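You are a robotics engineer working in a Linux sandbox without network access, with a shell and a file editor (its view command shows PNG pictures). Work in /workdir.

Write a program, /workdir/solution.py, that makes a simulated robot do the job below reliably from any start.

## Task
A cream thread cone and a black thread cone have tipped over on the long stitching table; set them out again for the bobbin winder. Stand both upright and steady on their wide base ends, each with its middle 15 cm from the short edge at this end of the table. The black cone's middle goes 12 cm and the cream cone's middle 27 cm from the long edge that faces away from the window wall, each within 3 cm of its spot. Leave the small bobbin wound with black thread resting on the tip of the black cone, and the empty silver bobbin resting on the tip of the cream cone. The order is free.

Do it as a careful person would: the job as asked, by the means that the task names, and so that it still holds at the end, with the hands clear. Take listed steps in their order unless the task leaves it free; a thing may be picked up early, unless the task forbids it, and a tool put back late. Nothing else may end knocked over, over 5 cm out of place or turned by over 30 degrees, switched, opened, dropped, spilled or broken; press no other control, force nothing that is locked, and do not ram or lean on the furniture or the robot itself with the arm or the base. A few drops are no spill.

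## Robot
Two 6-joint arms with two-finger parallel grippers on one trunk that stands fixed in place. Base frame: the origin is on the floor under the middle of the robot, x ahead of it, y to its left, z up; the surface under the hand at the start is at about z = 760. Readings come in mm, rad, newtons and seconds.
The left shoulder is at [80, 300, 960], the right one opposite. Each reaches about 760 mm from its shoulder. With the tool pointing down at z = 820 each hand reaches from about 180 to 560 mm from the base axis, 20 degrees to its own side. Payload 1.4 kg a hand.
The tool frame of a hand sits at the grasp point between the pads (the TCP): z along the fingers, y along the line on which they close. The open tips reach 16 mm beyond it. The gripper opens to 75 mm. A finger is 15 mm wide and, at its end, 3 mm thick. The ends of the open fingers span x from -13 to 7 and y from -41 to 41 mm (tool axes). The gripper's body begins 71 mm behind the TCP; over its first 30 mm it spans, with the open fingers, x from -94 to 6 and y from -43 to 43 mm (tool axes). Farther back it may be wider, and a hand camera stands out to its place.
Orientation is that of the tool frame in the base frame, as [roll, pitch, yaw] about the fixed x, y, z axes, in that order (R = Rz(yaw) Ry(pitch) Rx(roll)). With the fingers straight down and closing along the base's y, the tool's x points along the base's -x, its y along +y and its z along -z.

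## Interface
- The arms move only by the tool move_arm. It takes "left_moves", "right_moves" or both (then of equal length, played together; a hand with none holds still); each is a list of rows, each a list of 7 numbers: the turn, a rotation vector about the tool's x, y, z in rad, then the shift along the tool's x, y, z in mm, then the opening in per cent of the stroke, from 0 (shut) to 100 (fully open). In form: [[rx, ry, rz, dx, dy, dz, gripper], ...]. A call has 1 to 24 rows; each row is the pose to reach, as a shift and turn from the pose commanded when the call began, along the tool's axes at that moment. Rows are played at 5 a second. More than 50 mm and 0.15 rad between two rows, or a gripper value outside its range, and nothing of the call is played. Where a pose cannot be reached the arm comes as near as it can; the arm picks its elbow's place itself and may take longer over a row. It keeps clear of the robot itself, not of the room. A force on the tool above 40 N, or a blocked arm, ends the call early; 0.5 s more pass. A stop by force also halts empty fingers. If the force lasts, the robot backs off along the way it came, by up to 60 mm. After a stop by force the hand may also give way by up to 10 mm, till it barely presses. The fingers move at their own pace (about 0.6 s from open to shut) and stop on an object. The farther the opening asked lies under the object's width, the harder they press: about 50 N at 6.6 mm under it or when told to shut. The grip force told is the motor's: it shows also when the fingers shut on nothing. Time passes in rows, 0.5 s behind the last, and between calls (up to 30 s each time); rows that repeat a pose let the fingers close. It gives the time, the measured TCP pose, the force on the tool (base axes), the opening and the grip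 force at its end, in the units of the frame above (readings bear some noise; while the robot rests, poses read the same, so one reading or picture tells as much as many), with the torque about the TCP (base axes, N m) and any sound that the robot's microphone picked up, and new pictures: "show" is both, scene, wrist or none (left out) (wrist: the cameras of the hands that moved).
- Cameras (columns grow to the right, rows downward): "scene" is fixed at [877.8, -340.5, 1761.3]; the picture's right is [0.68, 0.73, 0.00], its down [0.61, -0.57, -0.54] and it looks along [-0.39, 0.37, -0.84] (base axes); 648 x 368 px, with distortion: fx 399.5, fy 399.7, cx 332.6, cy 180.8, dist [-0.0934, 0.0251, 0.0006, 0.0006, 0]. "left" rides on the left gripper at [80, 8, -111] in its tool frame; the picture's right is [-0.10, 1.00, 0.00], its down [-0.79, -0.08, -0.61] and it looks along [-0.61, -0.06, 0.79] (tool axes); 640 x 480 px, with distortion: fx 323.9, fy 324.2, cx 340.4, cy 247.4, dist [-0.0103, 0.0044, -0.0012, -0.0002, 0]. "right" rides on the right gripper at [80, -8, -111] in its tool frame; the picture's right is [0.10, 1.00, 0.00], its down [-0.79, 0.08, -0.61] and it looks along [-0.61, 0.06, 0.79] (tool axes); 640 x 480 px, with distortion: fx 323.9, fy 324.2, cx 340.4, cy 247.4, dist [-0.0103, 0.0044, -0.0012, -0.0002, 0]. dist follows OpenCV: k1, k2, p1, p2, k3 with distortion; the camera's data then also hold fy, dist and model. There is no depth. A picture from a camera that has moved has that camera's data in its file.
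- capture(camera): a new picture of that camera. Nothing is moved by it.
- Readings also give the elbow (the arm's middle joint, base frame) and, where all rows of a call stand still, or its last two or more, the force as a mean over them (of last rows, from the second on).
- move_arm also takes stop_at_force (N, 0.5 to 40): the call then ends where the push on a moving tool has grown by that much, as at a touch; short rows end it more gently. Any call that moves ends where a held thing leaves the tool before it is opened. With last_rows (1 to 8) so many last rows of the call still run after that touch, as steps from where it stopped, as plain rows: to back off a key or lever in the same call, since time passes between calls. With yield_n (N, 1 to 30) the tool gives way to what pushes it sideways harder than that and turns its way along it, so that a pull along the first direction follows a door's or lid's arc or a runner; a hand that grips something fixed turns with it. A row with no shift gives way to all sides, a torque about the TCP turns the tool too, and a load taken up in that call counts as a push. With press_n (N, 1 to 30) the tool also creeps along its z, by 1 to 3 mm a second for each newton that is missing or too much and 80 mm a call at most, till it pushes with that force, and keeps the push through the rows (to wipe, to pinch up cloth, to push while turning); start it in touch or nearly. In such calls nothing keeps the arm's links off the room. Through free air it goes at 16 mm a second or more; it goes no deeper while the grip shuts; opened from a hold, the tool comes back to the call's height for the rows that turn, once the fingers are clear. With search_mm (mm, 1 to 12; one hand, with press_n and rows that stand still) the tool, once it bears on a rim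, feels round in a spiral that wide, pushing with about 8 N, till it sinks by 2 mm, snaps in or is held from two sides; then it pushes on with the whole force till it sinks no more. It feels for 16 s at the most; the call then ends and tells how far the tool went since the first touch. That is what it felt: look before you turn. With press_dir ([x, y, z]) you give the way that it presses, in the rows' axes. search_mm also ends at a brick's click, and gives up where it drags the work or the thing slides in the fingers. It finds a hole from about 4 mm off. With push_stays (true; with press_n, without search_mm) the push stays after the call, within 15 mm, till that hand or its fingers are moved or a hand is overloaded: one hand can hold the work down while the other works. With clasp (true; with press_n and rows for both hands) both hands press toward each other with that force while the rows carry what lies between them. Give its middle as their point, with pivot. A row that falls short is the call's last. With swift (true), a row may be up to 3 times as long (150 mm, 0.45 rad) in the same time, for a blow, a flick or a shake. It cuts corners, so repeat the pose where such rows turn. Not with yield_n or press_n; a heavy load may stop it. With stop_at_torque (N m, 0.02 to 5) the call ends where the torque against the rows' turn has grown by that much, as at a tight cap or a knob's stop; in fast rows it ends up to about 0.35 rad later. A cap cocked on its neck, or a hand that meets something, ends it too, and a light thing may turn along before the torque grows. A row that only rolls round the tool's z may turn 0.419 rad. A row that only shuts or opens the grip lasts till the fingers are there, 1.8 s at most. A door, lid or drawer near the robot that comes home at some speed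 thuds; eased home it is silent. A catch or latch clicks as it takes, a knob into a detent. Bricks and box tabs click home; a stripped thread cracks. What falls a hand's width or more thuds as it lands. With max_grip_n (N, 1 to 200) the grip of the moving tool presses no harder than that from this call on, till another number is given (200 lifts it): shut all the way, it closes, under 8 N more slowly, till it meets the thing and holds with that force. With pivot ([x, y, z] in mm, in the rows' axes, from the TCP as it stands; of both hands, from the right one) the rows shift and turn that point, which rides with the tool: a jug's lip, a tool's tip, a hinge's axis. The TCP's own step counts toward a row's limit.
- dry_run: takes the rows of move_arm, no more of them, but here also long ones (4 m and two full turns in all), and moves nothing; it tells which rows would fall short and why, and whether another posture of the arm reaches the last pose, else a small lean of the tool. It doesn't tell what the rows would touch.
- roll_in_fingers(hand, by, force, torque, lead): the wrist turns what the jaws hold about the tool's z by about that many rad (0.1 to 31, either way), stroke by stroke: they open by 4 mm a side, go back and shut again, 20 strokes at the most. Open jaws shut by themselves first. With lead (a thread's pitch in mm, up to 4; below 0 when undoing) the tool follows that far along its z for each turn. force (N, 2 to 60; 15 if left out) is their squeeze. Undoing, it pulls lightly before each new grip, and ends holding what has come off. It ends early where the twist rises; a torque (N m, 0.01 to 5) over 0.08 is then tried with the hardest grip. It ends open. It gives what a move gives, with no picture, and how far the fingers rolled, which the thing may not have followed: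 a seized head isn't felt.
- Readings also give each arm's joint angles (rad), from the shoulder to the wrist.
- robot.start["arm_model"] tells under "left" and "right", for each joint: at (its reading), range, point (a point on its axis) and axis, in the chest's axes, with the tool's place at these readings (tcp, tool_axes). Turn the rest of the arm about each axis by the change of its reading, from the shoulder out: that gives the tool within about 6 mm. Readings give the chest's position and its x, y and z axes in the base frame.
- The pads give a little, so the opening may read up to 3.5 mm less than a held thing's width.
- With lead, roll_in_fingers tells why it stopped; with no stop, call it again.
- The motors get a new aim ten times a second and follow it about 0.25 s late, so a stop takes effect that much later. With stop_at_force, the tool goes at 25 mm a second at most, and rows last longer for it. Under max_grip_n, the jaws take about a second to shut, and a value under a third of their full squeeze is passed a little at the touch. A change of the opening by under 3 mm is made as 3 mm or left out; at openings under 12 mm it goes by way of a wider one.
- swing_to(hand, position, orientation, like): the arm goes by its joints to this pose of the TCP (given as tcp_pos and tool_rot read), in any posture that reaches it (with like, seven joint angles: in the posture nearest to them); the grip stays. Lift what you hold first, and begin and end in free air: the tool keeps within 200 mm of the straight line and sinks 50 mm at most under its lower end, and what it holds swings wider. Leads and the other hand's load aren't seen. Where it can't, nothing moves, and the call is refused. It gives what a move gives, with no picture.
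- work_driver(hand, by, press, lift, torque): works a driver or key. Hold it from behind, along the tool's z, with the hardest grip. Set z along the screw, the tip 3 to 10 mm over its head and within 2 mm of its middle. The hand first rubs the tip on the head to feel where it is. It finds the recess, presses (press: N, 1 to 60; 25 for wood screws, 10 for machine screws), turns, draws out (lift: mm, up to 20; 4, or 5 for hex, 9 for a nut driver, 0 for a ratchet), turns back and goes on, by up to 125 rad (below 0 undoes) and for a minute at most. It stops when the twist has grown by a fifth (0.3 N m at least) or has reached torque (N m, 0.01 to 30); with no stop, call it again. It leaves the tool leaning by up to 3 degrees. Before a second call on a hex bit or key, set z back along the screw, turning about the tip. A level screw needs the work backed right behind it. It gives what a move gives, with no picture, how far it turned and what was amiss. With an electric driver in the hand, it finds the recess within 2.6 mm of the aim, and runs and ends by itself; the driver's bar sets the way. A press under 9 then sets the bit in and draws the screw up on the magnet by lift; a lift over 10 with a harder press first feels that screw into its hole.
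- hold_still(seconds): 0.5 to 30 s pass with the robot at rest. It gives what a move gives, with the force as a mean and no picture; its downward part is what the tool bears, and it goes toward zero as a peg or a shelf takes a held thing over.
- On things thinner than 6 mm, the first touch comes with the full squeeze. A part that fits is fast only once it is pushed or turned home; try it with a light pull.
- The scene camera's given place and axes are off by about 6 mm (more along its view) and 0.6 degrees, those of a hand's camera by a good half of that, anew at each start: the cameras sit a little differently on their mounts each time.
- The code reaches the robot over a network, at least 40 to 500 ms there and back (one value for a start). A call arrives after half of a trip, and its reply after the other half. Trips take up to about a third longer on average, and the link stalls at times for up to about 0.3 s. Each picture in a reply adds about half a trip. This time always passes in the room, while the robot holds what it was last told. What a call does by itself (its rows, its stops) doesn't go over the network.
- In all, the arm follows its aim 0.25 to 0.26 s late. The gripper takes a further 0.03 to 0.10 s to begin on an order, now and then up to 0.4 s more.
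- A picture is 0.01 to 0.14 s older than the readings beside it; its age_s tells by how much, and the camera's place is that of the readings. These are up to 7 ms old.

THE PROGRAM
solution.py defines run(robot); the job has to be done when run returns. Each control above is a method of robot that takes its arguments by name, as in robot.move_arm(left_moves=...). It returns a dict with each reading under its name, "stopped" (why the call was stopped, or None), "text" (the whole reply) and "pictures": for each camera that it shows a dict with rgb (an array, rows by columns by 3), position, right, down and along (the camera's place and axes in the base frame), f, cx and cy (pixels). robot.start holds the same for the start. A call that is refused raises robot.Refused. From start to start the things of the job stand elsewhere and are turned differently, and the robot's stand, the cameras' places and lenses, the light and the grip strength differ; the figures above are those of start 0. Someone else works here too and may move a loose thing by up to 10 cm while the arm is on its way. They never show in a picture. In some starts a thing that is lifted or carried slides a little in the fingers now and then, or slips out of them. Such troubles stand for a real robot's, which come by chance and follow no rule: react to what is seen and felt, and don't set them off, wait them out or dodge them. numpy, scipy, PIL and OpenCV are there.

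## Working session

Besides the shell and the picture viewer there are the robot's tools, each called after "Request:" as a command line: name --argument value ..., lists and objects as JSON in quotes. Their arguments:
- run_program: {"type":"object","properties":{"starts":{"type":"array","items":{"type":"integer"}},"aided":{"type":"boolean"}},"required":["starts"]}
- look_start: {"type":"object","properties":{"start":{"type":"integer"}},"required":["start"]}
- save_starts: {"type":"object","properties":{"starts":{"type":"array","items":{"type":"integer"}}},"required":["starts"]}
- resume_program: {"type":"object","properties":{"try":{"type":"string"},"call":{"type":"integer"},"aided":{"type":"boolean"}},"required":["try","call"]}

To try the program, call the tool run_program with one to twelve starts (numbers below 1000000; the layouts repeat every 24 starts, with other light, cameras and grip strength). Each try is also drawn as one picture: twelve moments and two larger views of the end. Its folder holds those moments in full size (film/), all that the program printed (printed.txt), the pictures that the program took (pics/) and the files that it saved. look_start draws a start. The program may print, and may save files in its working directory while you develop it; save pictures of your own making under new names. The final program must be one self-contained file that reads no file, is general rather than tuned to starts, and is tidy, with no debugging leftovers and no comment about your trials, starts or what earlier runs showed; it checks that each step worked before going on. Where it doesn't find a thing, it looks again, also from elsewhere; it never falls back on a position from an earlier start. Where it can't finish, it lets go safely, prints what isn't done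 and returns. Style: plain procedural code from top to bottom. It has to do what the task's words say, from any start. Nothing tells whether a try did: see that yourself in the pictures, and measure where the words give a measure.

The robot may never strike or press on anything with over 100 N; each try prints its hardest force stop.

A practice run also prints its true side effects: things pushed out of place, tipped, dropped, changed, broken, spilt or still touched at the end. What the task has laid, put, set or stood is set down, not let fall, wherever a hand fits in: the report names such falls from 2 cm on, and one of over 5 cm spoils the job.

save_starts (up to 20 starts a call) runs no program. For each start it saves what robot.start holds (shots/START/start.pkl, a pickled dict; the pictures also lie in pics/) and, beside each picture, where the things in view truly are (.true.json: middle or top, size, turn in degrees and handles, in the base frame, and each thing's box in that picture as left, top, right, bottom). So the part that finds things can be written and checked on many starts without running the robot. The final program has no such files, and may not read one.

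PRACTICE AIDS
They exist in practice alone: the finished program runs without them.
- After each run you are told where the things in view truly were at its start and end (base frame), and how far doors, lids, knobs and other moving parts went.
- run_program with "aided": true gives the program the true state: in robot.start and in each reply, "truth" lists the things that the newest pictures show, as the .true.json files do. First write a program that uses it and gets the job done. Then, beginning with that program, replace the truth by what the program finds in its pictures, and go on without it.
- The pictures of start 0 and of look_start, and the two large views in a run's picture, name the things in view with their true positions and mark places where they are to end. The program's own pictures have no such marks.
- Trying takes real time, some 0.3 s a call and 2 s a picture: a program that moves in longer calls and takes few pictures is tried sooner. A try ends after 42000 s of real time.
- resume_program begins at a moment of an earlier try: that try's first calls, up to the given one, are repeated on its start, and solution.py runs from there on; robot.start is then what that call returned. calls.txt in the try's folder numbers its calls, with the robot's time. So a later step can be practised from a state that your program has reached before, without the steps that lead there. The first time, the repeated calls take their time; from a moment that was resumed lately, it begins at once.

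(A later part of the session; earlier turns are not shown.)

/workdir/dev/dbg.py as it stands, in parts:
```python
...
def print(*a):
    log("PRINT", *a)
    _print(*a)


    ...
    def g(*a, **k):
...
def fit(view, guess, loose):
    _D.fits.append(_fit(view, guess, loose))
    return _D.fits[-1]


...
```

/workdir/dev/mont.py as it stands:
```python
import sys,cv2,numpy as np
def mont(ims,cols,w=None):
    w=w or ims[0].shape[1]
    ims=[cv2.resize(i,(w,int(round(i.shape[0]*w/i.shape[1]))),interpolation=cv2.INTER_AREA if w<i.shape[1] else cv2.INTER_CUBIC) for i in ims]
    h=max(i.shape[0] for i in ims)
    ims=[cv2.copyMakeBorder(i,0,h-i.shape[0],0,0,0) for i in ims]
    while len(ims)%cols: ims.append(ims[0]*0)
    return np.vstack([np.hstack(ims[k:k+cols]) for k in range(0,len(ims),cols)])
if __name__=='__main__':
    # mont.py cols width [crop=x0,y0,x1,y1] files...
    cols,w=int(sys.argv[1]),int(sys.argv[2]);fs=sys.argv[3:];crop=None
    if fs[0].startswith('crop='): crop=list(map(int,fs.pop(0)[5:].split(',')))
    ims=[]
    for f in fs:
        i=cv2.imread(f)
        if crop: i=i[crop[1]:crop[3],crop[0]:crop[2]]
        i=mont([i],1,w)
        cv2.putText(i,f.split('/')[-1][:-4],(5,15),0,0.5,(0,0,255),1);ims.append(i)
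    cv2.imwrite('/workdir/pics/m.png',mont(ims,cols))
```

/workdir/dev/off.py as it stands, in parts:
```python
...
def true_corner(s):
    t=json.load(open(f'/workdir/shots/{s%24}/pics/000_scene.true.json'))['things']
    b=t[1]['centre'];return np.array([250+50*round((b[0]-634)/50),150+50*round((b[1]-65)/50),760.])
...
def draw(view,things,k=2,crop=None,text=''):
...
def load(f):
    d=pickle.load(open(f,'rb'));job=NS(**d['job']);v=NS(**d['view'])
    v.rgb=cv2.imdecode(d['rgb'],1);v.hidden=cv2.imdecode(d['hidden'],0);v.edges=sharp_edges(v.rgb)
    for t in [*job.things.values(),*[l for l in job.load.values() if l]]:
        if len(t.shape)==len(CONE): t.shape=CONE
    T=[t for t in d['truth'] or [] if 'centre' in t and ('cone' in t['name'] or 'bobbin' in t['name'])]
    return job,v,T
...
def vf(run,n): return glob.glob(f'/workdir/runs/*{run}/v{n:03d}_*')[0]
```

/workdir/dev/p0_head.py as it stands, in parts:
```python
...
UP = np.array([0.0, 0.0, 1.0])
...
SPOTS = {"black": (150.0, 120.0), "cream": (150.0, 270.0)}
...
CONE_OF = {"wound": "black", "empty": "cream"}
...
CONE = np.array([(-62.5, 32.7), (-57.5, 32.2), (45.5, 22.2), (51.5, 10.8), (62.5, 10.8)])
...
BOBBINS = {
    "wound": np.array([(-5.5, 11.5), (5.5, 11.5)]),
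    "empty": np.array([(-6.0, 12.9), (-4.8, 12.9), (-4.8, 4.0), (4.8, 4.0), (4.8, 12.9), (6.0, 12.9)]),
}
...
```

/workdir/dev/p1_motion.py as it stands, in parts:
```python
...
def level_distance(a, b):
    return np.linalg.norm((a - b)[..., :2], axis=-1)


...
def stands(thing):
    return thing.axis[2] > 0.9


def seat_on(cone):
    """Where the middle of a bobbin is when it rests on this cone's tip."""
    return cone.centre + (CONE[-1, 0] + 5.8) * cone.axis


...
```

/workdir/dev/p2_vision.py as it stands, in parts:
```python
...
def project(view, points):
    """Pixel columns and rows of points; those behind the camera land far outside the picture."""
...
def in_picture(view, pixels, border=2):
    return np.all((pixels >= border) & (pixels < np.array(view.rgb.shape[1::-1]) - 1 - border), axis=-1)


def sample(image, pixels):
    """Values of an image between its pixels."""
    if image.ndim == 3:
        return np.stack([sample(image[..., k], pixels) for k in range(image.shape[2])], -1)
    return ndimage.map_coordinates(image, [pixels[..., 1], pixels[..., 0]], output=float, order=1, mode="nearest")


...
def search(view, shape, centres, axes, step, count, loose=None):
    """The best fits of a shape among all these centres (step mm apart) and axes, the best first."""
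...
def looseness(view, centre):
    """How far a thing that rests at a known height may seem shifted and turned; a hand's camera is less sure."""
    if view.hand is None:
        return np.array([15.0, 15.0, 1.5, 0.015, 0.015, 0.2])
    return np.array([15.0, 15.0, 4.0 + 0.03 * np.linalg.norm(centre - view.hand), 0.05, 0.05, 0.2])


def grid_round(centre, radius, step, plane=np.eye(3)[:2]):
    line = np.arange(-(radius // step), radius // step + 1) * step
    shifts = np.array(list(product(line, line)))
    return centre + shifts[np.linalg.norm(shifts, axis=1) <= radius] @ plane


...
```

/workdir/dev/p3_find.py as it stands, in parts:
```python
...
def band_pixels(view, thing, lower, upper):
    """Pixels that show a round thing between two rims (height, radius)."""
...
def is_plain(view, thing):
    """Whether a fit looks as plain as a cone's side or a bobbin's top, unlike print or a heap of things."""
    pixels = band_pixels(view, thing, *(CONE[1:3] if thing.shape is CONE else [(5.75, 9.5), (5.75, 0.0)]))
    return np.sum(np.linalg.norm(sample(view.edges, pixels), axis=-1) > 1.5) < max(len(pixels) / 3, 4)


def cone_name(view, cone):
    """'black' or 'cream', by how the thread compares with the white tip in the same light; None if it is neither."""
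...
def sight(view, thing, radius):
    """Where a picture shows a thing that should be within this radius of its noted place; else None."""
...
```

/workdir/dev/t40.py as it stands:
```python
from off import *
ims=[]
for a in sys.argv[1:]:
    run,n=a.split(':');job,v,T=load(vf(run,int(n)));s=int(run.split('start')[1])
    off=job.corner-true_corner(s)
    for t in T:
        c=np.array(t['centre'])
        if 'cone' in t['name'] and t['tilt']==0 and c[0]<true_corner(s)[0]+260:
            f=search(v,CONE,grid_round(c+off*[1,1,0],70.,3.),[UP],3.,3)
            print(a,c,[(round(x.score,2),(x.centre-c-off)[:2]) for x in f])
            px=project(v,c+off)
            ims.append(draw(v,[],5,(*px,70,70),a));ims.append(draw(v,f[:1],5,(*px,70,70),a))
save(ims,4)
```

```bash
cd /workdir/dev; export OMP_NUM_THREADS=1 OPENBLAS_NUM_THREADS=1; python3 t40.py 017_start107:21 017_start107:23 017_start107:36 017_start107:45 017_start107:71 017_start107:90; python3 - <<'E'
from off import *
job,v,T=load(vf('017_start107',71))
cv2.imwrite('/workdir/pics/a.png',draw(v,[],2))
E
```

```text
017_start107:23 [ 421. -153.  822.] [(np.float64(0.29), array([-5.1, -5.5])), (np.float64(0.26), array([-14.6, -13.2])), (np.float64(0.17), array([11.6,  9.3]))]
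017_start107:36 [ 403. -159.  822.] [(np.float64(0.37), array([-3.3, -5.1])), (np.float64(0.3), array([-2.5, 11.9])), (np.float64(0.14), array([36.7, 27.9]))]
017_start107:45 [ 403. -159.  822.] [(np.float64(0.37), array([-3.4, -5.2])), (np.float64(0.29), array([-2.6, 11.9])), (np.float64(0.14), array([36.5, 27.8]))]
017_start107:45 [393. -18. 822.] [(np.float64(0.51), array([-7.8, -9.3])), (np.float64(0.51), array([-6.9, -8.8])), (np.float64(0.51), array([-8.5, -9.7]))]
017_start107:71 [ 403. -159.  822.] [(np.float64(0.31), array([-2.2, -3.8])), (np.float64(0.3), array([-3.3, 11.2])), (np.float64(0.15), array([35.9, 27.4]))]
017_start107:71 [393. -18. 822.] [(np.float64(0.48), array([-14.1, -12. ])), (np.float64(0.48), array([-14.7, -12.2])), (np.float64(0.24), array([8.7, 1.9]))]
017_start107:90 [ 400. -171.  822.] [(np.float64(0.34), array([-2.6, -4.3])), (np.float64(0.33), array([-10.5, -11.2])), (np.float64(0.28), array([ 5.5, 14.6]))]
017_start107:90 [ 460. -319.  822.] [(np.float64(0.49), array([-9.3, -5.7])), (np.float64(0.49), array([-9.8, -6.2])), (np.float64(0.5), array([-8.8, -5.2]))]
```

View /workdir/pics/m.png

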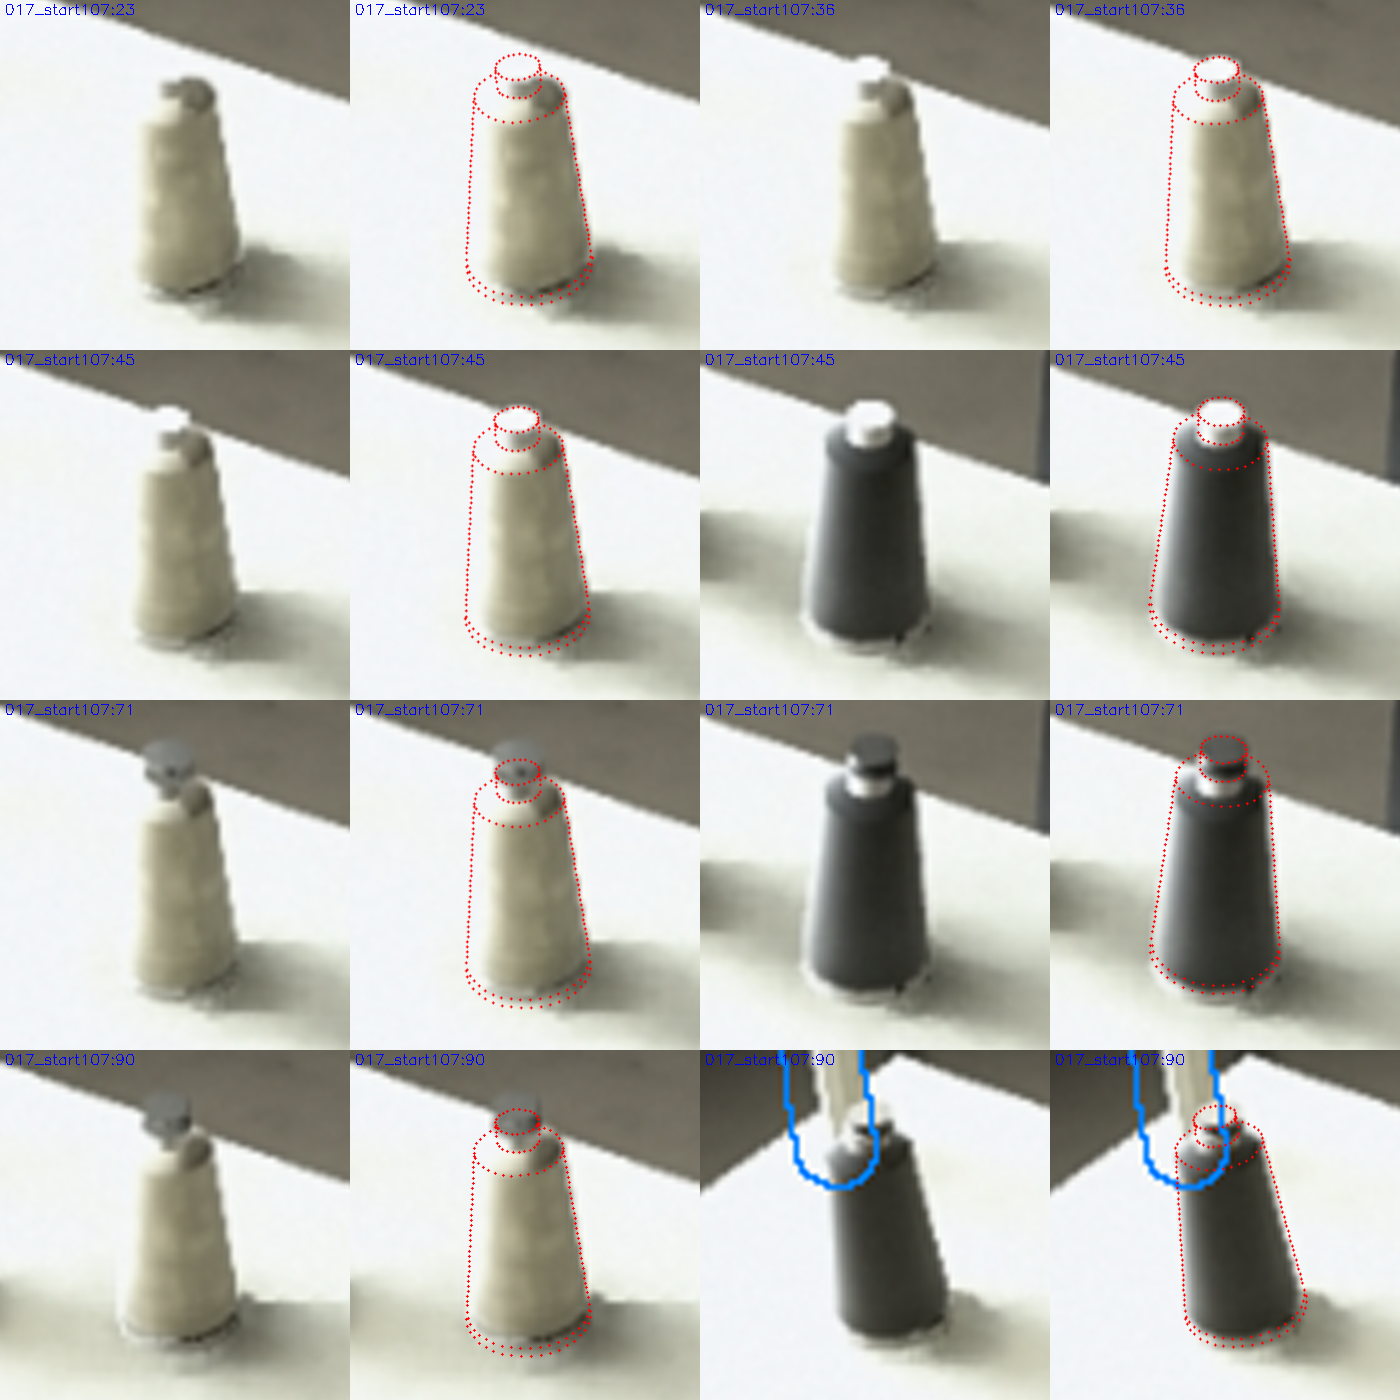

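View /workdir/pics/a.png

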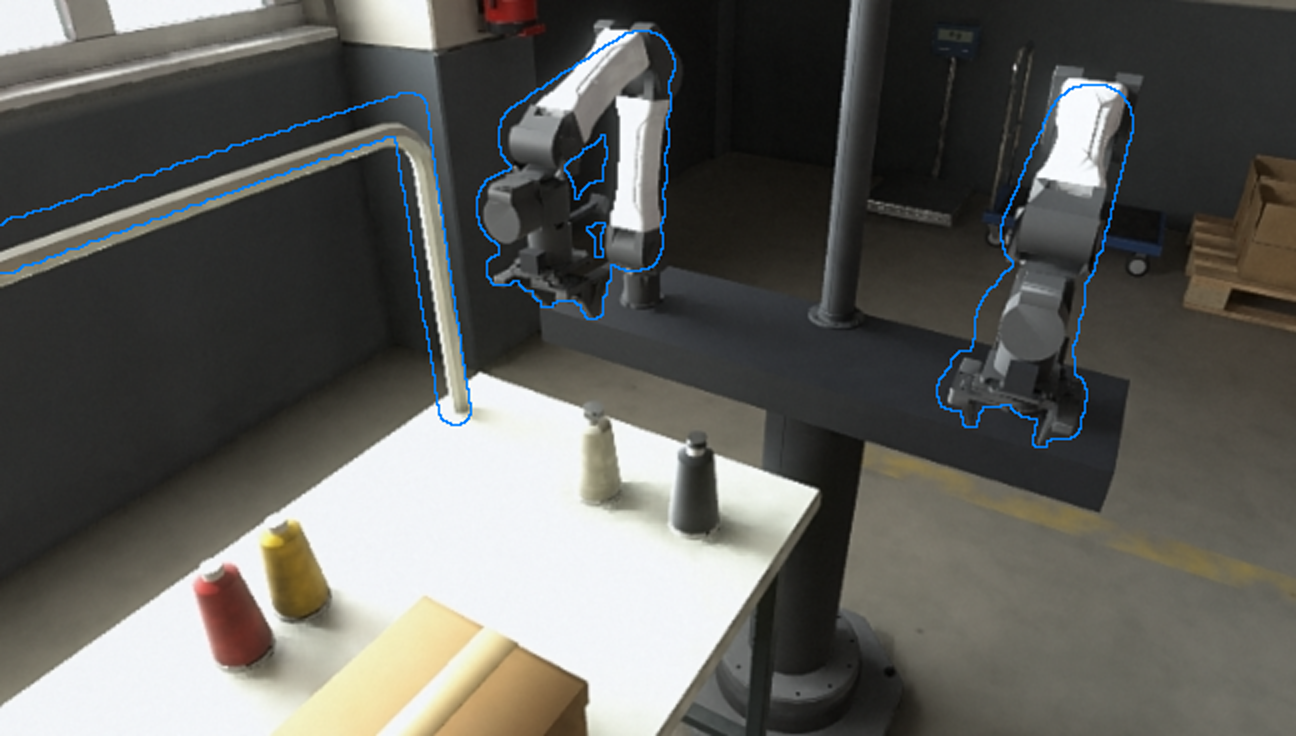

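```bash
cd /workdir/dev; export OMP_NUM_THREADS=1 OPENBLAS_NUM_THREADS=1; cat > t41.py <<'E'
from off import *
CROWNED=np.vstack([CONE,[(62.5,12.1),(74.0,12.1)]])
CROWNED=np.vstack([CONE[:-1],[(62.5,10.8),(62.5,12.1),(74.0,12.1)]])
for f in sorted(glob.glob('/workdir/runs/01[4-9]_*/v*_scene_align*.pkl')):
    job,v,T=load(f);s=int(f.split('start')[1].split('/')[0])
    off=job.corner-true_corner(s)
    for t in T:
        c=np.array(t['centre'],float)
        if 'cone' in t['name'] and t['tilt']<=2 and c[0]<true_corner(s)[0]+260 and abs(c[2]-822)<4:
            bob=[b for b in T if 'bobbin' in b['name'] and np.linalg.norm(np.array(b['centre'])-c-[0,0,68])<12]
            out=[]
            for sh in [CONE]+([CROWNED] if bob else []):
                r=search(v,sh,grid_round((c+off)*[1,1,0]+[0,0,822.5],70.,3.),[UP],3.,5)
                out.append(f"{r[0].score:.2f} {(r[0].centre-c-off)[:2]}" if r else None)
            print(f.split('/')[-2],f.split('/')[-1][:4],'black' if c[1]>true_corner(s)[1]-195 else 'cream','held' if job.held else 'free',out,flush=True)
E
time python3 t41.py
```

```text
014_start105 v013 cream free ['0.27 [-0.  -1.8]']
014_start105 v080 cream free ['0.27 [ 0.4 -1.7]']
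016_start105 v018 cream free ['0.28 [ 0.2 -1.4]']
016_start105 v025 cream held ['0.28 [ 0.9 -1.2]']
016_start105 v025 black held ['0.49 [-3.4  0.7]']
016_start105 v027 cream held ['0.29 [ 0.7 -1.3]']
016_start105 v027 black held ['0.46 [-4.5  1.4]']
016_start105 v029 cream free ['0.29 [ 0.7 -1.2]']
016_start105 v029 black free ['0.54 [-3.   1.1]']
016_start105 v050 cream free ['0.30 [ 0.6 -1.2]']
016_start105 v050 black free ['0.51 [-7.5  2.2]', '0.55 [-3.2  1.3]']
016_start105 v051 cream free ['0.30 [ 1.1 -1. ]']
016_start105 v051 black free ['0.49 [-6.1  1.8]', '0.54 [-3.3  1.4]']
016_start98 v017 black held ['0.13 [1.1 3.7]']
016_start98 v019 black free ['0.56 [-1.5  2.9]']
016_start98 v032 black held ['0.62 [-1.4  2.7]']
016_start98 v034 cream free ['0.48 [-0.9  1.6]']
016_start98 v034 black free ['0.55 [-1.5  3.5]']
016_start98 v041 black held ['0.62 [-1.7  2.6]']
016_start98 v043 cream free ['0.49 [-0.2  1.9]']
016_start98 v043 black free ['0.54 [-1.6  3.3]']
016_start98 v088 cream free ['0.44 [-0.1  2.5]', '0.50 [-0.8  1.5]']
016_start98 v088 black free ['0.48 [-3.2  1.7]', '0.57 [-1.6  3.7]']
016_start98 v089 cream free ['0.44 [-0.1  2.5]', '0.50 [-0.9  1.2]']
016_start98 v089 black free ['0.49 [-2.8  2. ]', '0.58 [-1.6  3.7]']
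017_start100 v010 black held ['0.46 [-2.6  7. ]']
017_start100 v012 black free ['0.58 [-2.3  5.5]']
017_start100 v019 black held ['0.59 [-1.2  4.3]']
017_start100 v021 cream free ['0.38 [ 1.2 -0.4]']
017_start100 v021 black free ['0.58 [-1.7  2.7]']
017_start100 v097 cream free ['0.35 [0.9 0.2]', '0.36 [3.7 0.3]']
017_start100 v097 black free ['0.52 [-3.   4.7]', '0.56 [-2.1  3.5]']
017_start100 v098 cream free ['0.34 [0.7 0.1]', '0.36 [3.6 0.1]']
017_start100 v098 black free ['0.52 [-3.   4.3]', '0.56 [-2.8  4.1]']
017_start106 v010 black held ['0.43 [-7.9  6.2]']
017_start106 v012 black free ['0.50 [-7.7  3.9]']
017_start106 v020 cream held ['0.52 [-9.   3.6]']
017_start106 v020 black held ['0.56 [-6.9  2.9]']
017_start106 v022 cream free ['0.37 [-5.9  4.6]']
017_start106 v022 black free ['0.51 [-7.8  3.7]']
017_start106 v048 cream free ['0.32 [-5.2  5.5]', '0.37 [-5.   5.8]']
017_start106 v048 black free ['0.50 [-7.6  3.8]', '0.52 [-7.9  3.4]']
017_start106 v049 cream free ['0.32 [-6.1  4.5]', '0.38 [-4.9  5.8]']
017_start106 v049 black free ['0.49 [-7.7  3.8]', '0.52 [-7.9  3.4]']
017_start107 v021 cream held ['0.36 [-13. -12.]']
017_start107 v023 cream free ['0.29 [-4.6 -5.1]']
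017_start107 v034 cream held ['0.30 [-4.3 11.9]']
017_start107 v036 cream free ['0.37 [-2.8 -4.8]']
017_start107 v043 cream held ['0.36 [-2.6 -4.6]']
017_start107 v043 black held ['0.16 [-6.6 -4.3]']
017_start107 v045 cream free ['0.37 [-2.8 -4.8]']
017_start107 v045 black free ['0.51 [-7.4 -9.1]']
017_start107 v071 cream free ['0.30 [-1.7 -3.5]', '0.37 [-1.8 -3.5]']
017_start107 v071 black free ['0.48 [-13.9 -11.8]', '0.45 [-7.4 -8.2]']
017_start107 v090 cream free ['0.33 [-2.  -3.8]', '0.36 [-1.6 -3.6]']
017_start107 v090 cream free ['0.49 [-8.9 -5.2]', '0.44 [-8.6 -5.2]']
017_start129 v010 black held [None]
017_start129 v012 black free ['0.54 [-5.2  2.7]']
017_start129 v022 black held ['0.52 [-3.5  2.2]']
017_start129 v024 cream free ['0.41 [-4.8  6.3]']
017_start129 v024 black free ['0.56 [-5.5  2.9]']
017_start129 v055 cream free ['0.42 [-4.1  7.4]', '0.46 [-4.4  6. ]']
017_start129 v055 black free ['0.51 [-5.9  2.7]', '0.59 [-5.7  2.8]']
017_start129 v056 cream free ['0.42 [-4.   7.6]', '0.44 [-4.3  6.2]']
017_start129 v056 black free ['0.52 [-5.8  2.6]', '0.60 [-5.7  2.8]']
real	0m44.639s
user	0m43.937s
sys	0m0.410s
```

```bash
cd /workdir/dev; export OMP_NUM_THREADS=1 OPENBLAS_NUM_THREADS=1; cat > t42.py <<'E'
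from off import *
rows=[]
fs=[f for f in sorted(glob.glob('/workdir/runs/01[4-9]_*/v*.pkl')) if '_scene_' not in f]
fs=fs[int(sys.argv[1])::2]
for f in fs:
    job,v,T=load(f)
    for n in SPOTS:
        t=job.things.get(n)
        if t is None or not in_picture(v,project(v,t.centre)): continue
        c=sight(v,t,40.)
        if c is None or c.score<.44: continue
        rims=np.vstack([CONE,(CONE[-1,0],0.)])
        bands=[sample(v.rgb,band_pixels(v,c,*rims[k:k+2])) for k in (0,1,2,3,4)]
        m=[np.median(b,axis=0).mean() if len(b)>8 else np.nan for b in bands]
        white=np.percentile(v.rgb.mean(2),90)
        bob=[b for b in T if 'bobbin' in b['name'] and b['centre'][2]>880 and level_distance(np.array(b['centre']),t.centre)<45]
        tip={}
        if stands(c) and job.held is None:
            for bn in BOBBINS:
                if CONE_OF[bn]==n:
                    seat=seat_on(c)
                    r=search(v,BOBBINS[bn],grid_round(seat,12.,2.),[c.axis],2.,3,np.array([10.,10.,1.5,.02,.02,.2]))
                    tip=[(round(x.score,2),round(np.linalg.norm(x.centre-seat),1)) for x in r]
        rows.append(dict(f=f,n=n,stands=stands(c),bob=bool(bob),m=m,white=white,name=cone_name(v,c),tip=tip,held=job.held))
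pickle.dump(rows,open(f'names{sys.argv[1]}.pkl','wb'))
E
(python3 t42.py 0 & python3 t42.py 1; wait); python3 - <<'E'
import pickle,numpy as np
R=pickle.load(open('names0.pkl','rb'))+pickle.load(open('names1.pkl','rb'))
for n in ('black','cream'):
  for st in (False,True):
    for bob in (False,True):
        r=[x for x in R if x['n']==n and x['stands']==st and x['bob']==bob]
        if not r: continue
        w=np.array([x['m'][1]/x['white'] for x in r])
        print(n,st,bob,len(r),{k:sum(x['name']==k for x in r) for k in ('black','cream',None)},'side/white',np.nanpercentile(w,[0,5,50,95,100]).round(2))
print('tips')
for n in ('black','cream'):
  for bob in (False,True):
    r=[x['tip'][0] for x in R if x['n']==n and x['tip'] and x['bob']==bob]
    print(n,bob,len(r),sorted([(float(a),float(b)) for a,b in r],reverse=True)[:60])
E
```

```text
black False False 439 {'black': 420, 'cream': 17, None: 2} side/white [0.11 0.29 0.44 0.6  0.74]
black True False 39 {'black': 33, 'cream': 0, None: 6} side/white [0.11 0.15 0.33 0.47 0.5 ]
black True True 78 {'black': 57, 'cream': 13, None: 8} side/white [0.17 0.19 0.31 0.43 0.49]
cream False False 312 {'black': 13, 'cream': 294, None: 5} side/white [0.19 0.3  0.9  1.05 1.12]
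cream True False 57 {'black': 3, 'cream': 46, None: 8} side/white [0.24 0.25 0.33 1.04 1.06]
cream True True 71 {'black': 4, 'cream': 62, None: 5} side/white [0.23 0.26 0.57 1.01 1.06]
tips
black False 28 [(0.53, 10.0), (0.51, 12.0), (0.47, 2.0), (0.44, 15.7), (0.44, 14.1), (0.44, 12.6), (0.43, 1.6), (0.42, 1.2), (0.41, 1.5), (0.4, 11.8), (0.4, 1.9), (0.38, 12.1), (0.38, 1.4), (0.37, 15.5), (0.37, 12.7), (0.34, 17.0), (0.32, 12.0), (0.31, 3.9), (0.25, 1.3), (0.24, 9.2), (0.22, 12.8), (0.19, 16.0), (0.17, 1.4), (0.16, 1.7), (0.15, 2.3), (0.1, 1.7), (0.09, 2.0), (0.08, 1.1)]
black True 31 [(0.72, 5.5), (0.71, 4.5), (0.7, 5.9), (0.7, 2.6), (0.7, 2.1), (0.7, 1.9), (0.69, 5.7), (0.69, 3.4), (0.69, 2.2), (0.68, 2.0), (0.67, 1.8), (0.66, 2.6), (0.66, 1.3), (0.64, 2.0), (0.63, 1.6), (0.6, 2.1), (0.6, 0.6), (0.59, 1.7), (0.58, 4.4), (0.58, 2.5), (0.57, 1.9), (0.56, 14.0), (0.54, 2.6), (0.53, 1.7), (0.51, 4.6), (0.48, 13.3), (0.48, 6.1), (0.47, 11.5), (0.44, 3.5), (0.43, 3.3), (0.26, 5.4)]
cream False 30 [(0.36, 1.9), (0.32, 2.2), (0.31, 7.6), (0.28, 2.1), (0.28, 1.4), (0.25, 6.8), (0.25, 6.2), (0.23, 9.1), (0.23, 3.7), (0.22, 15.8), (0.21, 9.1), (0.21, 8.6), (0.21, 2.9), (0.2, 6.1), (0.2, 4.6), (0.19, 8.6), (0.19, 7.9), (0.19, 7.6), (0.19, 7.5), (0.19, 2.8), (0.17, 11.2), (0.17, 9.3), (0.17, 8.1), (0.17, 7.3), (0.16, 8.8), (0.16, 4.4), (0.15, 5.4), (0.14, 9.3), (0.14, 7.3), (0.14, 6.5)]
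cream True 42 [(0.85, 11.5), (0.84, 9.2), (0.82, 12.0), (0.81, 11.6), (0.8, 7.4), (0.79, 11.4), (0.77, 11.5), (0.77, 10.6), (0.76, 12.1), (0.76, 11.6), (0.76, 7.0), (0.75, 11.9), (0.73, 10.1), (0.73, 8.9), (0.71, 10.2), (0.71, 8.6), (0.7, 10.1), (0.7, 3.7), (0.69, 7.4), (0.69, 6.9), (0.68, 4.1), (0.67, 11.0), (0.67, 3.0), (0.66, 12.6), (0.66, 9.2), (0.65, 4.8), (0.64, 5.0), (0.64, 4.3), (0.62, 6.5), (0.61, 9.4), (0.59, 8.7), (0.58, 6.3), (0.49, 8.5), (0.45, 1.7), (0.42, 9.0), (0.26, 6.6), (0.25, 9.1), (0.21, 8.6), (0.16, 6.9), (0.14, 9.9), (0.09, 9.9), (0.08, 9.8)]
```

```bash
cd /workdir/dev; python3 - <<'E'
import pickle,numpy as np
np.set_printoptions(precision=0,suppress=True,linewidth=200)
R=sorted(pickle.load(open('names0.pkl','rb'))+pickle.load(open('names1.pkl','rb')),key=lambda x:x['f'])
for x in R:
    if x['name']!=x['n']: print(x['f'][14:].split('.')[0],x['n'],'st' if x['stands'] else 'ly','bob' if x['bob'] else '',x['name'],np.array(x['m']),round(x['white']))
print()
for x in R:
    if x['n']=='black' and not x['bob'] and x['tip'] and x['tip'][0][0]>.39: print(x['f'][14:],[(float(a),float(b)) for a,b in x['tip']])
E
```

```text
014_start100/v044_left_reach_round cream ly  None [ nan  77.  98. 108. 195.] 252
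014_start100/v053_left_reach_round cream ly  None [ nan  78.  98. 112. 196.] 253
014_start100/v073_left_reach_round cream ly  None [ nan  76.  94. 107. 191.] 251
014_start101/v014_left_reach_round cream ly  black [100.  78.  77.  96. 160.] 225
014_start101/v019_right_reach_round black ly  cream [203. 114.  33. 199.  nan] 236
014_start101/v029_right_reach_round black ly  cream [ 97. 116.  31. 198.  nan] 231
014_start101/v039_right_reach_round black ly  cream [103. 119.  36. 214.  nan] 245
014_start101/v049_right_reach_round black ly  cream [189. 107.  30. 185.  nan] 222
014_start101/v059_right_reach_round black ly  cream [190. 106.  30. 184.  nan] 223
014_start101/v069_right_reach_round black ly  cream [212. 109.  31. 200.  nan] 227
014_start101/v079_right_reach_round black ly  cream [ 87. 116.  33. 200.  nan] 234
014_start101/v089_right_reach_round black ly  cream [208. 116.  32. 196.  nan] 239
014_start105/v007_right_reach_round cream ly  black [ nan  68. 153. 252. 156.] 215
014_start106/v036_left_hover_over black ly  cream [167. 151.  54. 251.  nan] 246
014_start97/v006_left_reach_round cream ly  black [ 26.  81.  91. 100. 201.] 245
014_start97/v014_left_reach_round cream ly  black [ 24.  80.  88. 102. 200.] 242
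014_start97/v064_left_reach_round cream ly  black [ nan  74.  83.  92. 184.] 223
014_start98/v067_left_reach_round cream ly  black [ nan  66.  82.  92. 189.] 234
014_start98/v090_left_reach_round cream ly  black [ nan  61.  77.  84. 175.] 215
014_start99/v011_right_reach_round black ly  cream [205. 110.  28. 196.  nan] 242
014_start99/v021_right_reach_round black ly  cream [161. 106.  27. 188.  nan] 239
014_start99/v031_right_reach_round black ly  cream [ 57. 109.  28. 189.  nan] 243
014_start99/v041_right_reach_round black ly  cream [169. 111.  28. 189.  nan] 247
014_start99/v051_right_reach_round black ly  cream [198. 112.  28. 194.  nan] 248
014_start99/v061_right_reach_round black ly  cream [189. 113.  30. 206.  nan] 251
014_start99/v071_right_reach_round black ly  cream [198. 108.  28. 190.  nan] 239
014_start99/v081_right_reach_round black ly  cream [169. 105.  26. 184.  nan] 234
016_start105/v013_right_reach_round cream ly  black [ nan  61. 137. 229. 141.] 194
016_start105/v026_left_check_load cream st  None [ 25.  73. 161.  nan  nan] 249
016_start105/v038_right_check_load cream st  black [ 11.  51. 105.  62. 224.] 213
016_start105/v039_right_check_load black st bob cream [101.  40.  47.  27.  27.] 218
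016_start105/v039_right_check_load cream st  black [ 10.  54.  74.  61. 228.] 218
016_start105/v041_right_check_bobbin black st bob None [nan 45. 57. 93. 60.] 218
016_start105/v049_left_check_bobbin black st bob cream [97. 41. 66. 72. 68.] 240
016_start98/v013_left_reach_round cream ly  black [ nan  60.  77.  84. 178.] 217
016_start98/v031_right_check_load black st  None [203.  93.  75.  nan  nan] 252
016_start98/v038_right_reach_round cream st  None [80. 74. 31. 46. 59.] 250
016_start98/v040_right_check_load black st  None [233. 115.  82.  nan  nan] 254
016_start98/v054_right_check_load black st bob cream [171.  75.  51.  47.  24.] 240
016_start98/v055_right_check_load cream st  None [ 21.  66. 131.  76. 255.] 248
016_start98/v056_right_check_bobbin black st bob cream [163.  80.  48. 139.  48.] 227
016_start98/v060_right_hunt cream st  None [231. 191. 132.  nan  nan] 245
016_start98/v067_right_hunt cream st  None [205. 214. 237.  nan  nan] 232
016_start98/v086_right_check_bobbin black st bob None [222. 125.  53. 245.  52.] 254
016_start98/v086_right_check_bobbin cream st bob black [ 18.  64. 214. 142. 212.] 254
017_start100/v007_left_reach_round cream ly  black [106.  64.  90. 102. 193.] 253
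017_start100/v028_right_check_load black st  None [144.  72.  90.  nan  nan] 220
017_start100/v029_right_check_load black st  None [165.  87. 108.  nan  nan] 252
017_start100/v040_right_hunt black st  None [178.  96.  78.  nan  nan] 240
017_start100/v055_right_hunt cream st bob None [219. 225. 212.  nan  nan] 222
017_start100/v069_right_hunt cream st bob None [ 75.  90. 232. 175. 114.] 238
017_start100/v073_left_hunt cream st bob black [ 72.  91. 122.  99. 254.] 255
017_start100/v092_right_check_load cream st bob black [ 23.  62.  92.  62. 200.] 242
017_start100/v093_right_check_load black st bob cream [118.  52.  39.  81.  35.] 237
017_start100/v095_right_check_bobbin black st bob None [124.  55.  59. 110.  64.] 227
017_start100/v095_right_check_bobbin cream st bob None [ 16.  58. 115.  64. 233.] 227
017_start100/v096_right_check_bobbin cream st bob black [ 25.  62. 113.  66. 240.] 235
017_start106/v008_left_check_load cream ly  black [ 89.  72.  63.  83. 174.] 231
017_start106/v019_right_check_load black st  None [154.  62.  51.  nan  nan] 208
017_start106/v031_left_check_load black st bob None [119.  46.  68.  91.  73.] 240
017_start106/v032_left_check_load black st bob cream [119.  43.  53.  66.  33.] 248
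017_start106/v034_left_check_bobbin black st bob None [ nan  53.  77. 102.  90.] 252
017_start107/v008_right_hover_over cream ly  None [187. 254.  nan  nan  nan] 246
017_start107/v017_right_reach_round black ly  None [106. 112.  40.  nan  nan] 234
017_start107/v019_right_check_load black ly  None [89. 69. 41. nan nan] 249
017_start107/v055_right_check_load cream st  black [ 38.  77. 108.  85. 239.] 234
017_start107/v056_right_check_bobbin black st bob cream [ nan  78.  71. 142.  76.] 247
017_start107/v075_right_reach_round black st bob cream [150.  62.  34. 105.  19.] 232
017_start107/v078_right_hover_over black st bob None [180.  83.  50. 160.  36.] 238
017_start107/v078_right_hover_over cream st bob None [250. 251. 218.  nan  nan] 238
017_start107/v081_right_hover_over black st bob None [ 71.  60.  66.  94. 131.] 252
017_start107/v082_right_reach_round black st bob cream [82. 55. 25. 76. 22.] 253
017_start107/v083_right_reach_round black st bob cream [85. 44. 16. 65. 13.] 239
017_start107/v086_right_hover_over black st bob None [196.  88.  55. 178.  41.] 251
017_start107/v086_right_hover_over cream st bob None [252. 254. 233.  nan  nan] 251
017_start107/v088_right_hover_over black st bob cream [182.  83.  51. 148.  34.] 250
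017_start129/v005_left_hover_over cream ly  None [145.  81. 118. 117. 228.] 250
017_start129/v007_left_reach_round cream ly  black [ 49.  47.  94. 111. 234.] 251
017_start129/v019_right_reach_round cream ly  black [ nan  83. 176. 253. 181.] 244
017_start129/v035_right_check_bobbin black st bob cream [nan 64. 56. 85. 59.] 244
017_start129/v044_right_reach_round cream st  None [229. 224. 245.  nan  nan] 253
017_start129/v045_right_reach_round cream st  None [216. 211.  nan  nan  nan] 247
017_start129/v046_right_check_load cream st  None [227. 219. 239.  nan  nan] 249
017_start129/v053_left_check_bobbin black st bob cream [103.  54.  64.  79.  74.] 249

016_start98/v018_left_check_cone.pkl [(0.43, 1.6), (0.16, 11.8), (0.13, 9.8)]
016_start98/v026_right_hover_over.pkl [(0.53, 10.0), (0.52, 12.7), (0.32, 6.6)]
016_start98/v033_right_check_cone.pkl [(0.44, 14.1), (0.15, 0.9), (0.12, 13.1)]
017_start100/v011_left_check_cone.pkl [(0.4, 1.9), (0.18, 6.7), (0.17, 12.2)]
017_start100/v020_right_check_cone.pkl [(0.4, 11.8), (0.17, 1.0)]
017_start100/v035_right_check_bobbin.pkl [(0.51, 12.0), (0.2, 1.3), (0.09, 6.3)]
017_start100/v053_right_hunt.pkl [(0.44, 15.7), (0.17, 1.8), (0.17, 2.0)]
017_start106/v011_left_check_cone.pkl [(0.42, 1.2), (0.12, 8.0), (0.12, 8.1)]
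017_start107/v044_left_check_cone.pkl [(0.47, 2.0), (0.19, 11.6), (0.16, 10.9)]
017_start129/v011_left_check_cone.pkl [(0.41, 1.5), (0.18, 12.9), (0.15, 11.6)]
017_start129/v023_right_check_cone.pkl [(0.44, 12.6), (0.16, 1.2)]
```

```bash
cd /workdir/dev; export OMP_NUM_THREADS=1 OPENBLAS_NUM_THREADS=1; cat > t43.py <<'E'
from off import *
rows=[]
fs=[f for f in sorted(glob.glob('/workdir/runs/01[3-9]_*/v*.pkl')) if '_scene_' not in f]
fs=fs[int(sys.argv[1])::2]
for f in fs:
    job,v,T=load(f)
    for n in SPOTS:
        t=job.things.get(n)
        if t is None or not in_picture(v,project(v,t.centre)): continue
        c=fit(v,t,looseness(v,t.centre))
        if c.score<.44: c=sight(v,t,40.)
        if c is None or c.score<.44 or not is_plain(v,c): continue
        rims=np.vstack([CONE,(CONE[-1,0],0.)])
        bands=[sample(v.rgb,band_pixels(v,c,*rims[k:k+2])) for k in (0,1,2,3,4)]
        px=v.rgb[::4,::4].reshape(-1,3)
        white=np.median(px[px.min(1)>=np.percentile(px.min(1),85)],axis=0)
        ok=px[(px.max(1)<245)&(px.min(1)>0.55*white.min())]
        bob=[b for b in T if 'bobbin' in b['name'] and b['centre'][2]>880 and level_distance(np.array(b['centre']),t.centre)<45]
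        rows.append(dict(f=f,n=n,stands=stands(c),bob=bool(bob),bands=bands,white=white,grey=np.median(ok,axis=0) if len(ok) else white,name=cone_name(v,c),cone=(c.centre,c.axis)))
pickle.dump(rows,open(f'names{sys.argv[1]}.pkl','wb'))
E
(python3 t43.py 0 & python3 t43.py 1; wait); cat > t44.py <<'E'
import pickle,numpy as np,cv2
R=sorted(pickle.load(open('names0.pkl','rb'))+pickle.load(open('names1.pkl','rb')),key=lambda x:x['f'])
R=[x for x in R if len(x['bands'][1])>8]
print(len(R))
def feats(x):
    s=x['bands'][1];s=s[np.argsort(s.mean(1))][:max(len(s)//2,4)]
    c=np.median(s,axis=0);g=x['grey']
    cn=c/g*g.mean()
    tint=((cn[0]+cn[1])/2-cn[2])/(cn.mean()+10)
    both=np.vstack([x['bands'][1],x['bands'][2]]).mean(1)
    dark=np.percentile(both,15)/x['white'].mean()
    return tint,dark
F=np.array([feats(x) for x in R])
im=np.full((800,1000,3),255,np.uint8)
for x,(t,d) in zip(R,F):
    cv2.circle(im,(int(300+t*1800),int(780-d*700)),3 if x['stands'] else 2,(0,0,0) if x['n']=='black' else (0,140,255),-1 if not x['stands'] else 1)
for t in np.arange(-.1,.4,.05): cv2.putText(im,'%.2f'%t,(int(300+t*1800),795),0,.4,(255,0,0))
for d in np.arange(0,1.1,.1): cv2.putText(im,'%.1f'%d,(0,int(780-d*700)),0,.4,(255,0,0))
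cv2.imwrite('/workdir/pics/m.png',im)
E
python3 t44.py
```

```text
872
```

View /workdir/pics/m.png

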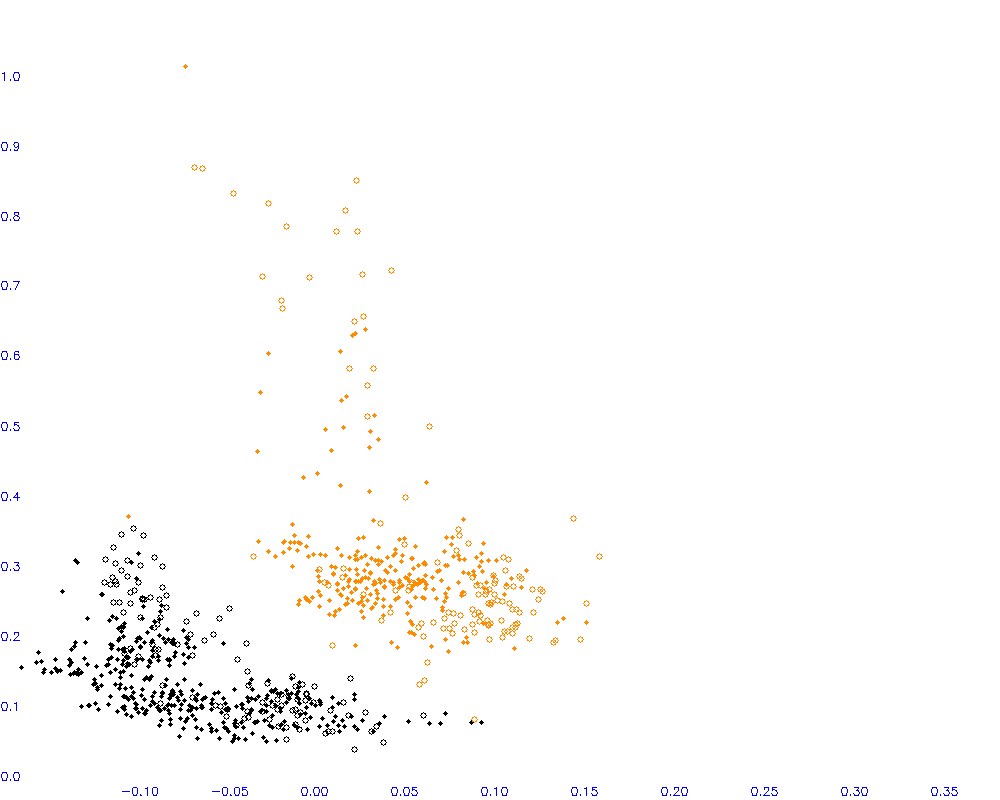

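```bash
cd /workdir/dev; export OMP_NUM_THREADS=1 OPENBLAS_NUM_THREADS=1; cat > t44.py <<'E'
import pickle,numpy as np,cv2,sys
R=sorted(pickle.load(open('names0.pkl','rb'))+pickle.load(open('names1.pkl','rb')),key=lambda x:x['f'])
R=[x for x in R if len(x['bands'][1])>8]
y=np.array([1 if x['n']=='cream' else -1 for x in R])
def feats(x,ref,share):
    s=np.vstack([x['bands'][1],x['bands'][2]]);s=s[np.argsort(s.mean(1))][:max(int(len(s)*share),4)]
    c=np.median(s,axis=0);g=x[ref]
    cn=c/g*g.mean()/x['white'].mean()
    return (cn[0]+cn[1])/2-cn[2],cn.mean()
best=None
for ref in ('white','grey'):
  for share in (.2,.33,.5,1):
    F=np.array([feats(x,ref,share) for x in R])
    out=[]
    for k in (0,2,3,4,5,6,8,10,14):
        v=F[:,1]+k*F[:,0]
        lo,hi=np.percentile(v[y<0],99.3),np.percentile(v[y>0],.7)
        out.append(f'{k}:{lo:.2f}/{hi:.2f}')
    print(ref,share,' '.join(out))
ref,share,k=sys.argv[1],float(sys.argv[2]),float(sys.argv[3])
F=np.array([feats(x,ref,share) for x in R]);v=F[:,1]+k*F[:,0]
for i in np.argsort(np.where(y>0,v,9))[:6]: print('cream',R[i]['f'][14:],v[i].round(2),F[i].round(3))
for i in np.argsort(np.where(y<0,-v,9))[:6]: print('black',R[i]['f'][14:],v[i].round(2),F[i].round(3))
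im=np.full((800,1000,3),255,np.uint8)
for x,(t,d) in zip(R,F):
    cv2.circle(im,(int(500+t*7000),int(780-d*700)),3 if x['stands'] else 2,(0,0,0) if x['n']=='black' else (0,140,255),-1 if not x['stands'] else 1)
for t in np.arange(-.06,.07,.01): cv2.putText(im,'%.2f'%t,(int(500+t*7000),795),0,.4,(255,0,0))
for d in np.arange(0,1.1,.1): cv2.putText(im,'%.1f'%d,(0,int(780-d*700)),0,.4,(255,0,0))
cv2.imwrite('/workdir/pics/m.png',im)
E
python3 t44.py white .33 5
```

```text
white 0.2 0:0.32/0.14 2:0.26/0.15 3:0.26/0.15 4:0.26/0.16 5:0.28/0.17 6:0.30/0.17 8:0.35/0.18 10:0.39/0.18 14:0.47/0.17
white 0.33 0:0.33/0.16 2:0.27/0.16 3:0.27/0.16 4:0.28/0.16 5:0.31/0.16 6:0.33/0.17 8:0.37/0.17 10:0.41/0.16 14:0.47/0.14
white 0.5 0:0.34/0.19 2:0.28/0.19 3:0.28/0.19 4:0.29/0.19 5:0.31/0.20 6:0.33/0.20 8:0.37/0.21 10:0.40/0.21 14:0.49/0.17
white 1 0:0.40/0.27 2:0.35/0.34 3:0.35/0.37 4:0.37/0.41 5:0.38/0.44 6:0.40/0.48 8:0.43/0.51 10:0.47/0.48 14:0.54/0.45
grey 0.2 0:0.32/0.14 2:0.26/0.15 3:0.22/0.15 4:0.21/0.16 5:0.21/0.16 6:0.21/0.17 8:0.21/0.17 10:0.22/0.16 14:0.25/0.17
grey 0.33 0:0.33/0.16 2:0.27/0.16 3:0.23/0.16 4:0.21/0.16 5:0.20/0.16 6:0.20/0.17 8:0.20/0.16 10:0.21/0.15 14:0.25/0.12
grey 0.5 0:0.34/0.19 2:0.28/0.19 3:0.25/0.19 4:0.21/0.19 5:0.21/0.19 6:0.20/0.20 8:0.21/0.19 10:0.22/0.17 14:0.26/0.13
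grey 1 0:0.40/0.27 2:0.32/0.33 3:0.28/0.36 4:0.27/0.39 5:0.26/0.43 6:0.26/0.37 8:0.25/0.38 10:0.25/0.37 14:0.26/0.23
cream 017_start129/v051_right_check_load.pkl 0.13 [-0.002  0.138]
cream 017_start129/v050_right_check_load.pkl 0.13 [-0.002  0.143]
cream 017_start129/v048_right_check_load.pkl 0.16 [-0.002  0.17 ]
cream 016_start98/v038_right_reach_round.pkl 0.16 [0.015 0.088]
cream 016_start98/v087_right_check_bobbin.pkl 0.18 [-0.003  0.192]
cream 017_start106/v047_right_check_bobbin.pkl 0.21 [-0.01   0.264]
black 017_start107/v003_right_survey.pkl 0.36 [0.01  0.313]
black 014_start97/v051_left_hover_over.pkl 0.32 [0.019 0.231]
black 014_start97/v017_left_hover_over.pkl 0.32 [0.019 0.218]
black 014_start97/v068_left_reach_round.pkl 0.31 [0.021 0.204]
black 014_start97/v034_left_hover_over.pkl 0.3 [0.025 0.176]
black 017_start107/v063_right_check_load.pkl 0.28 [0.002 0.265]
```

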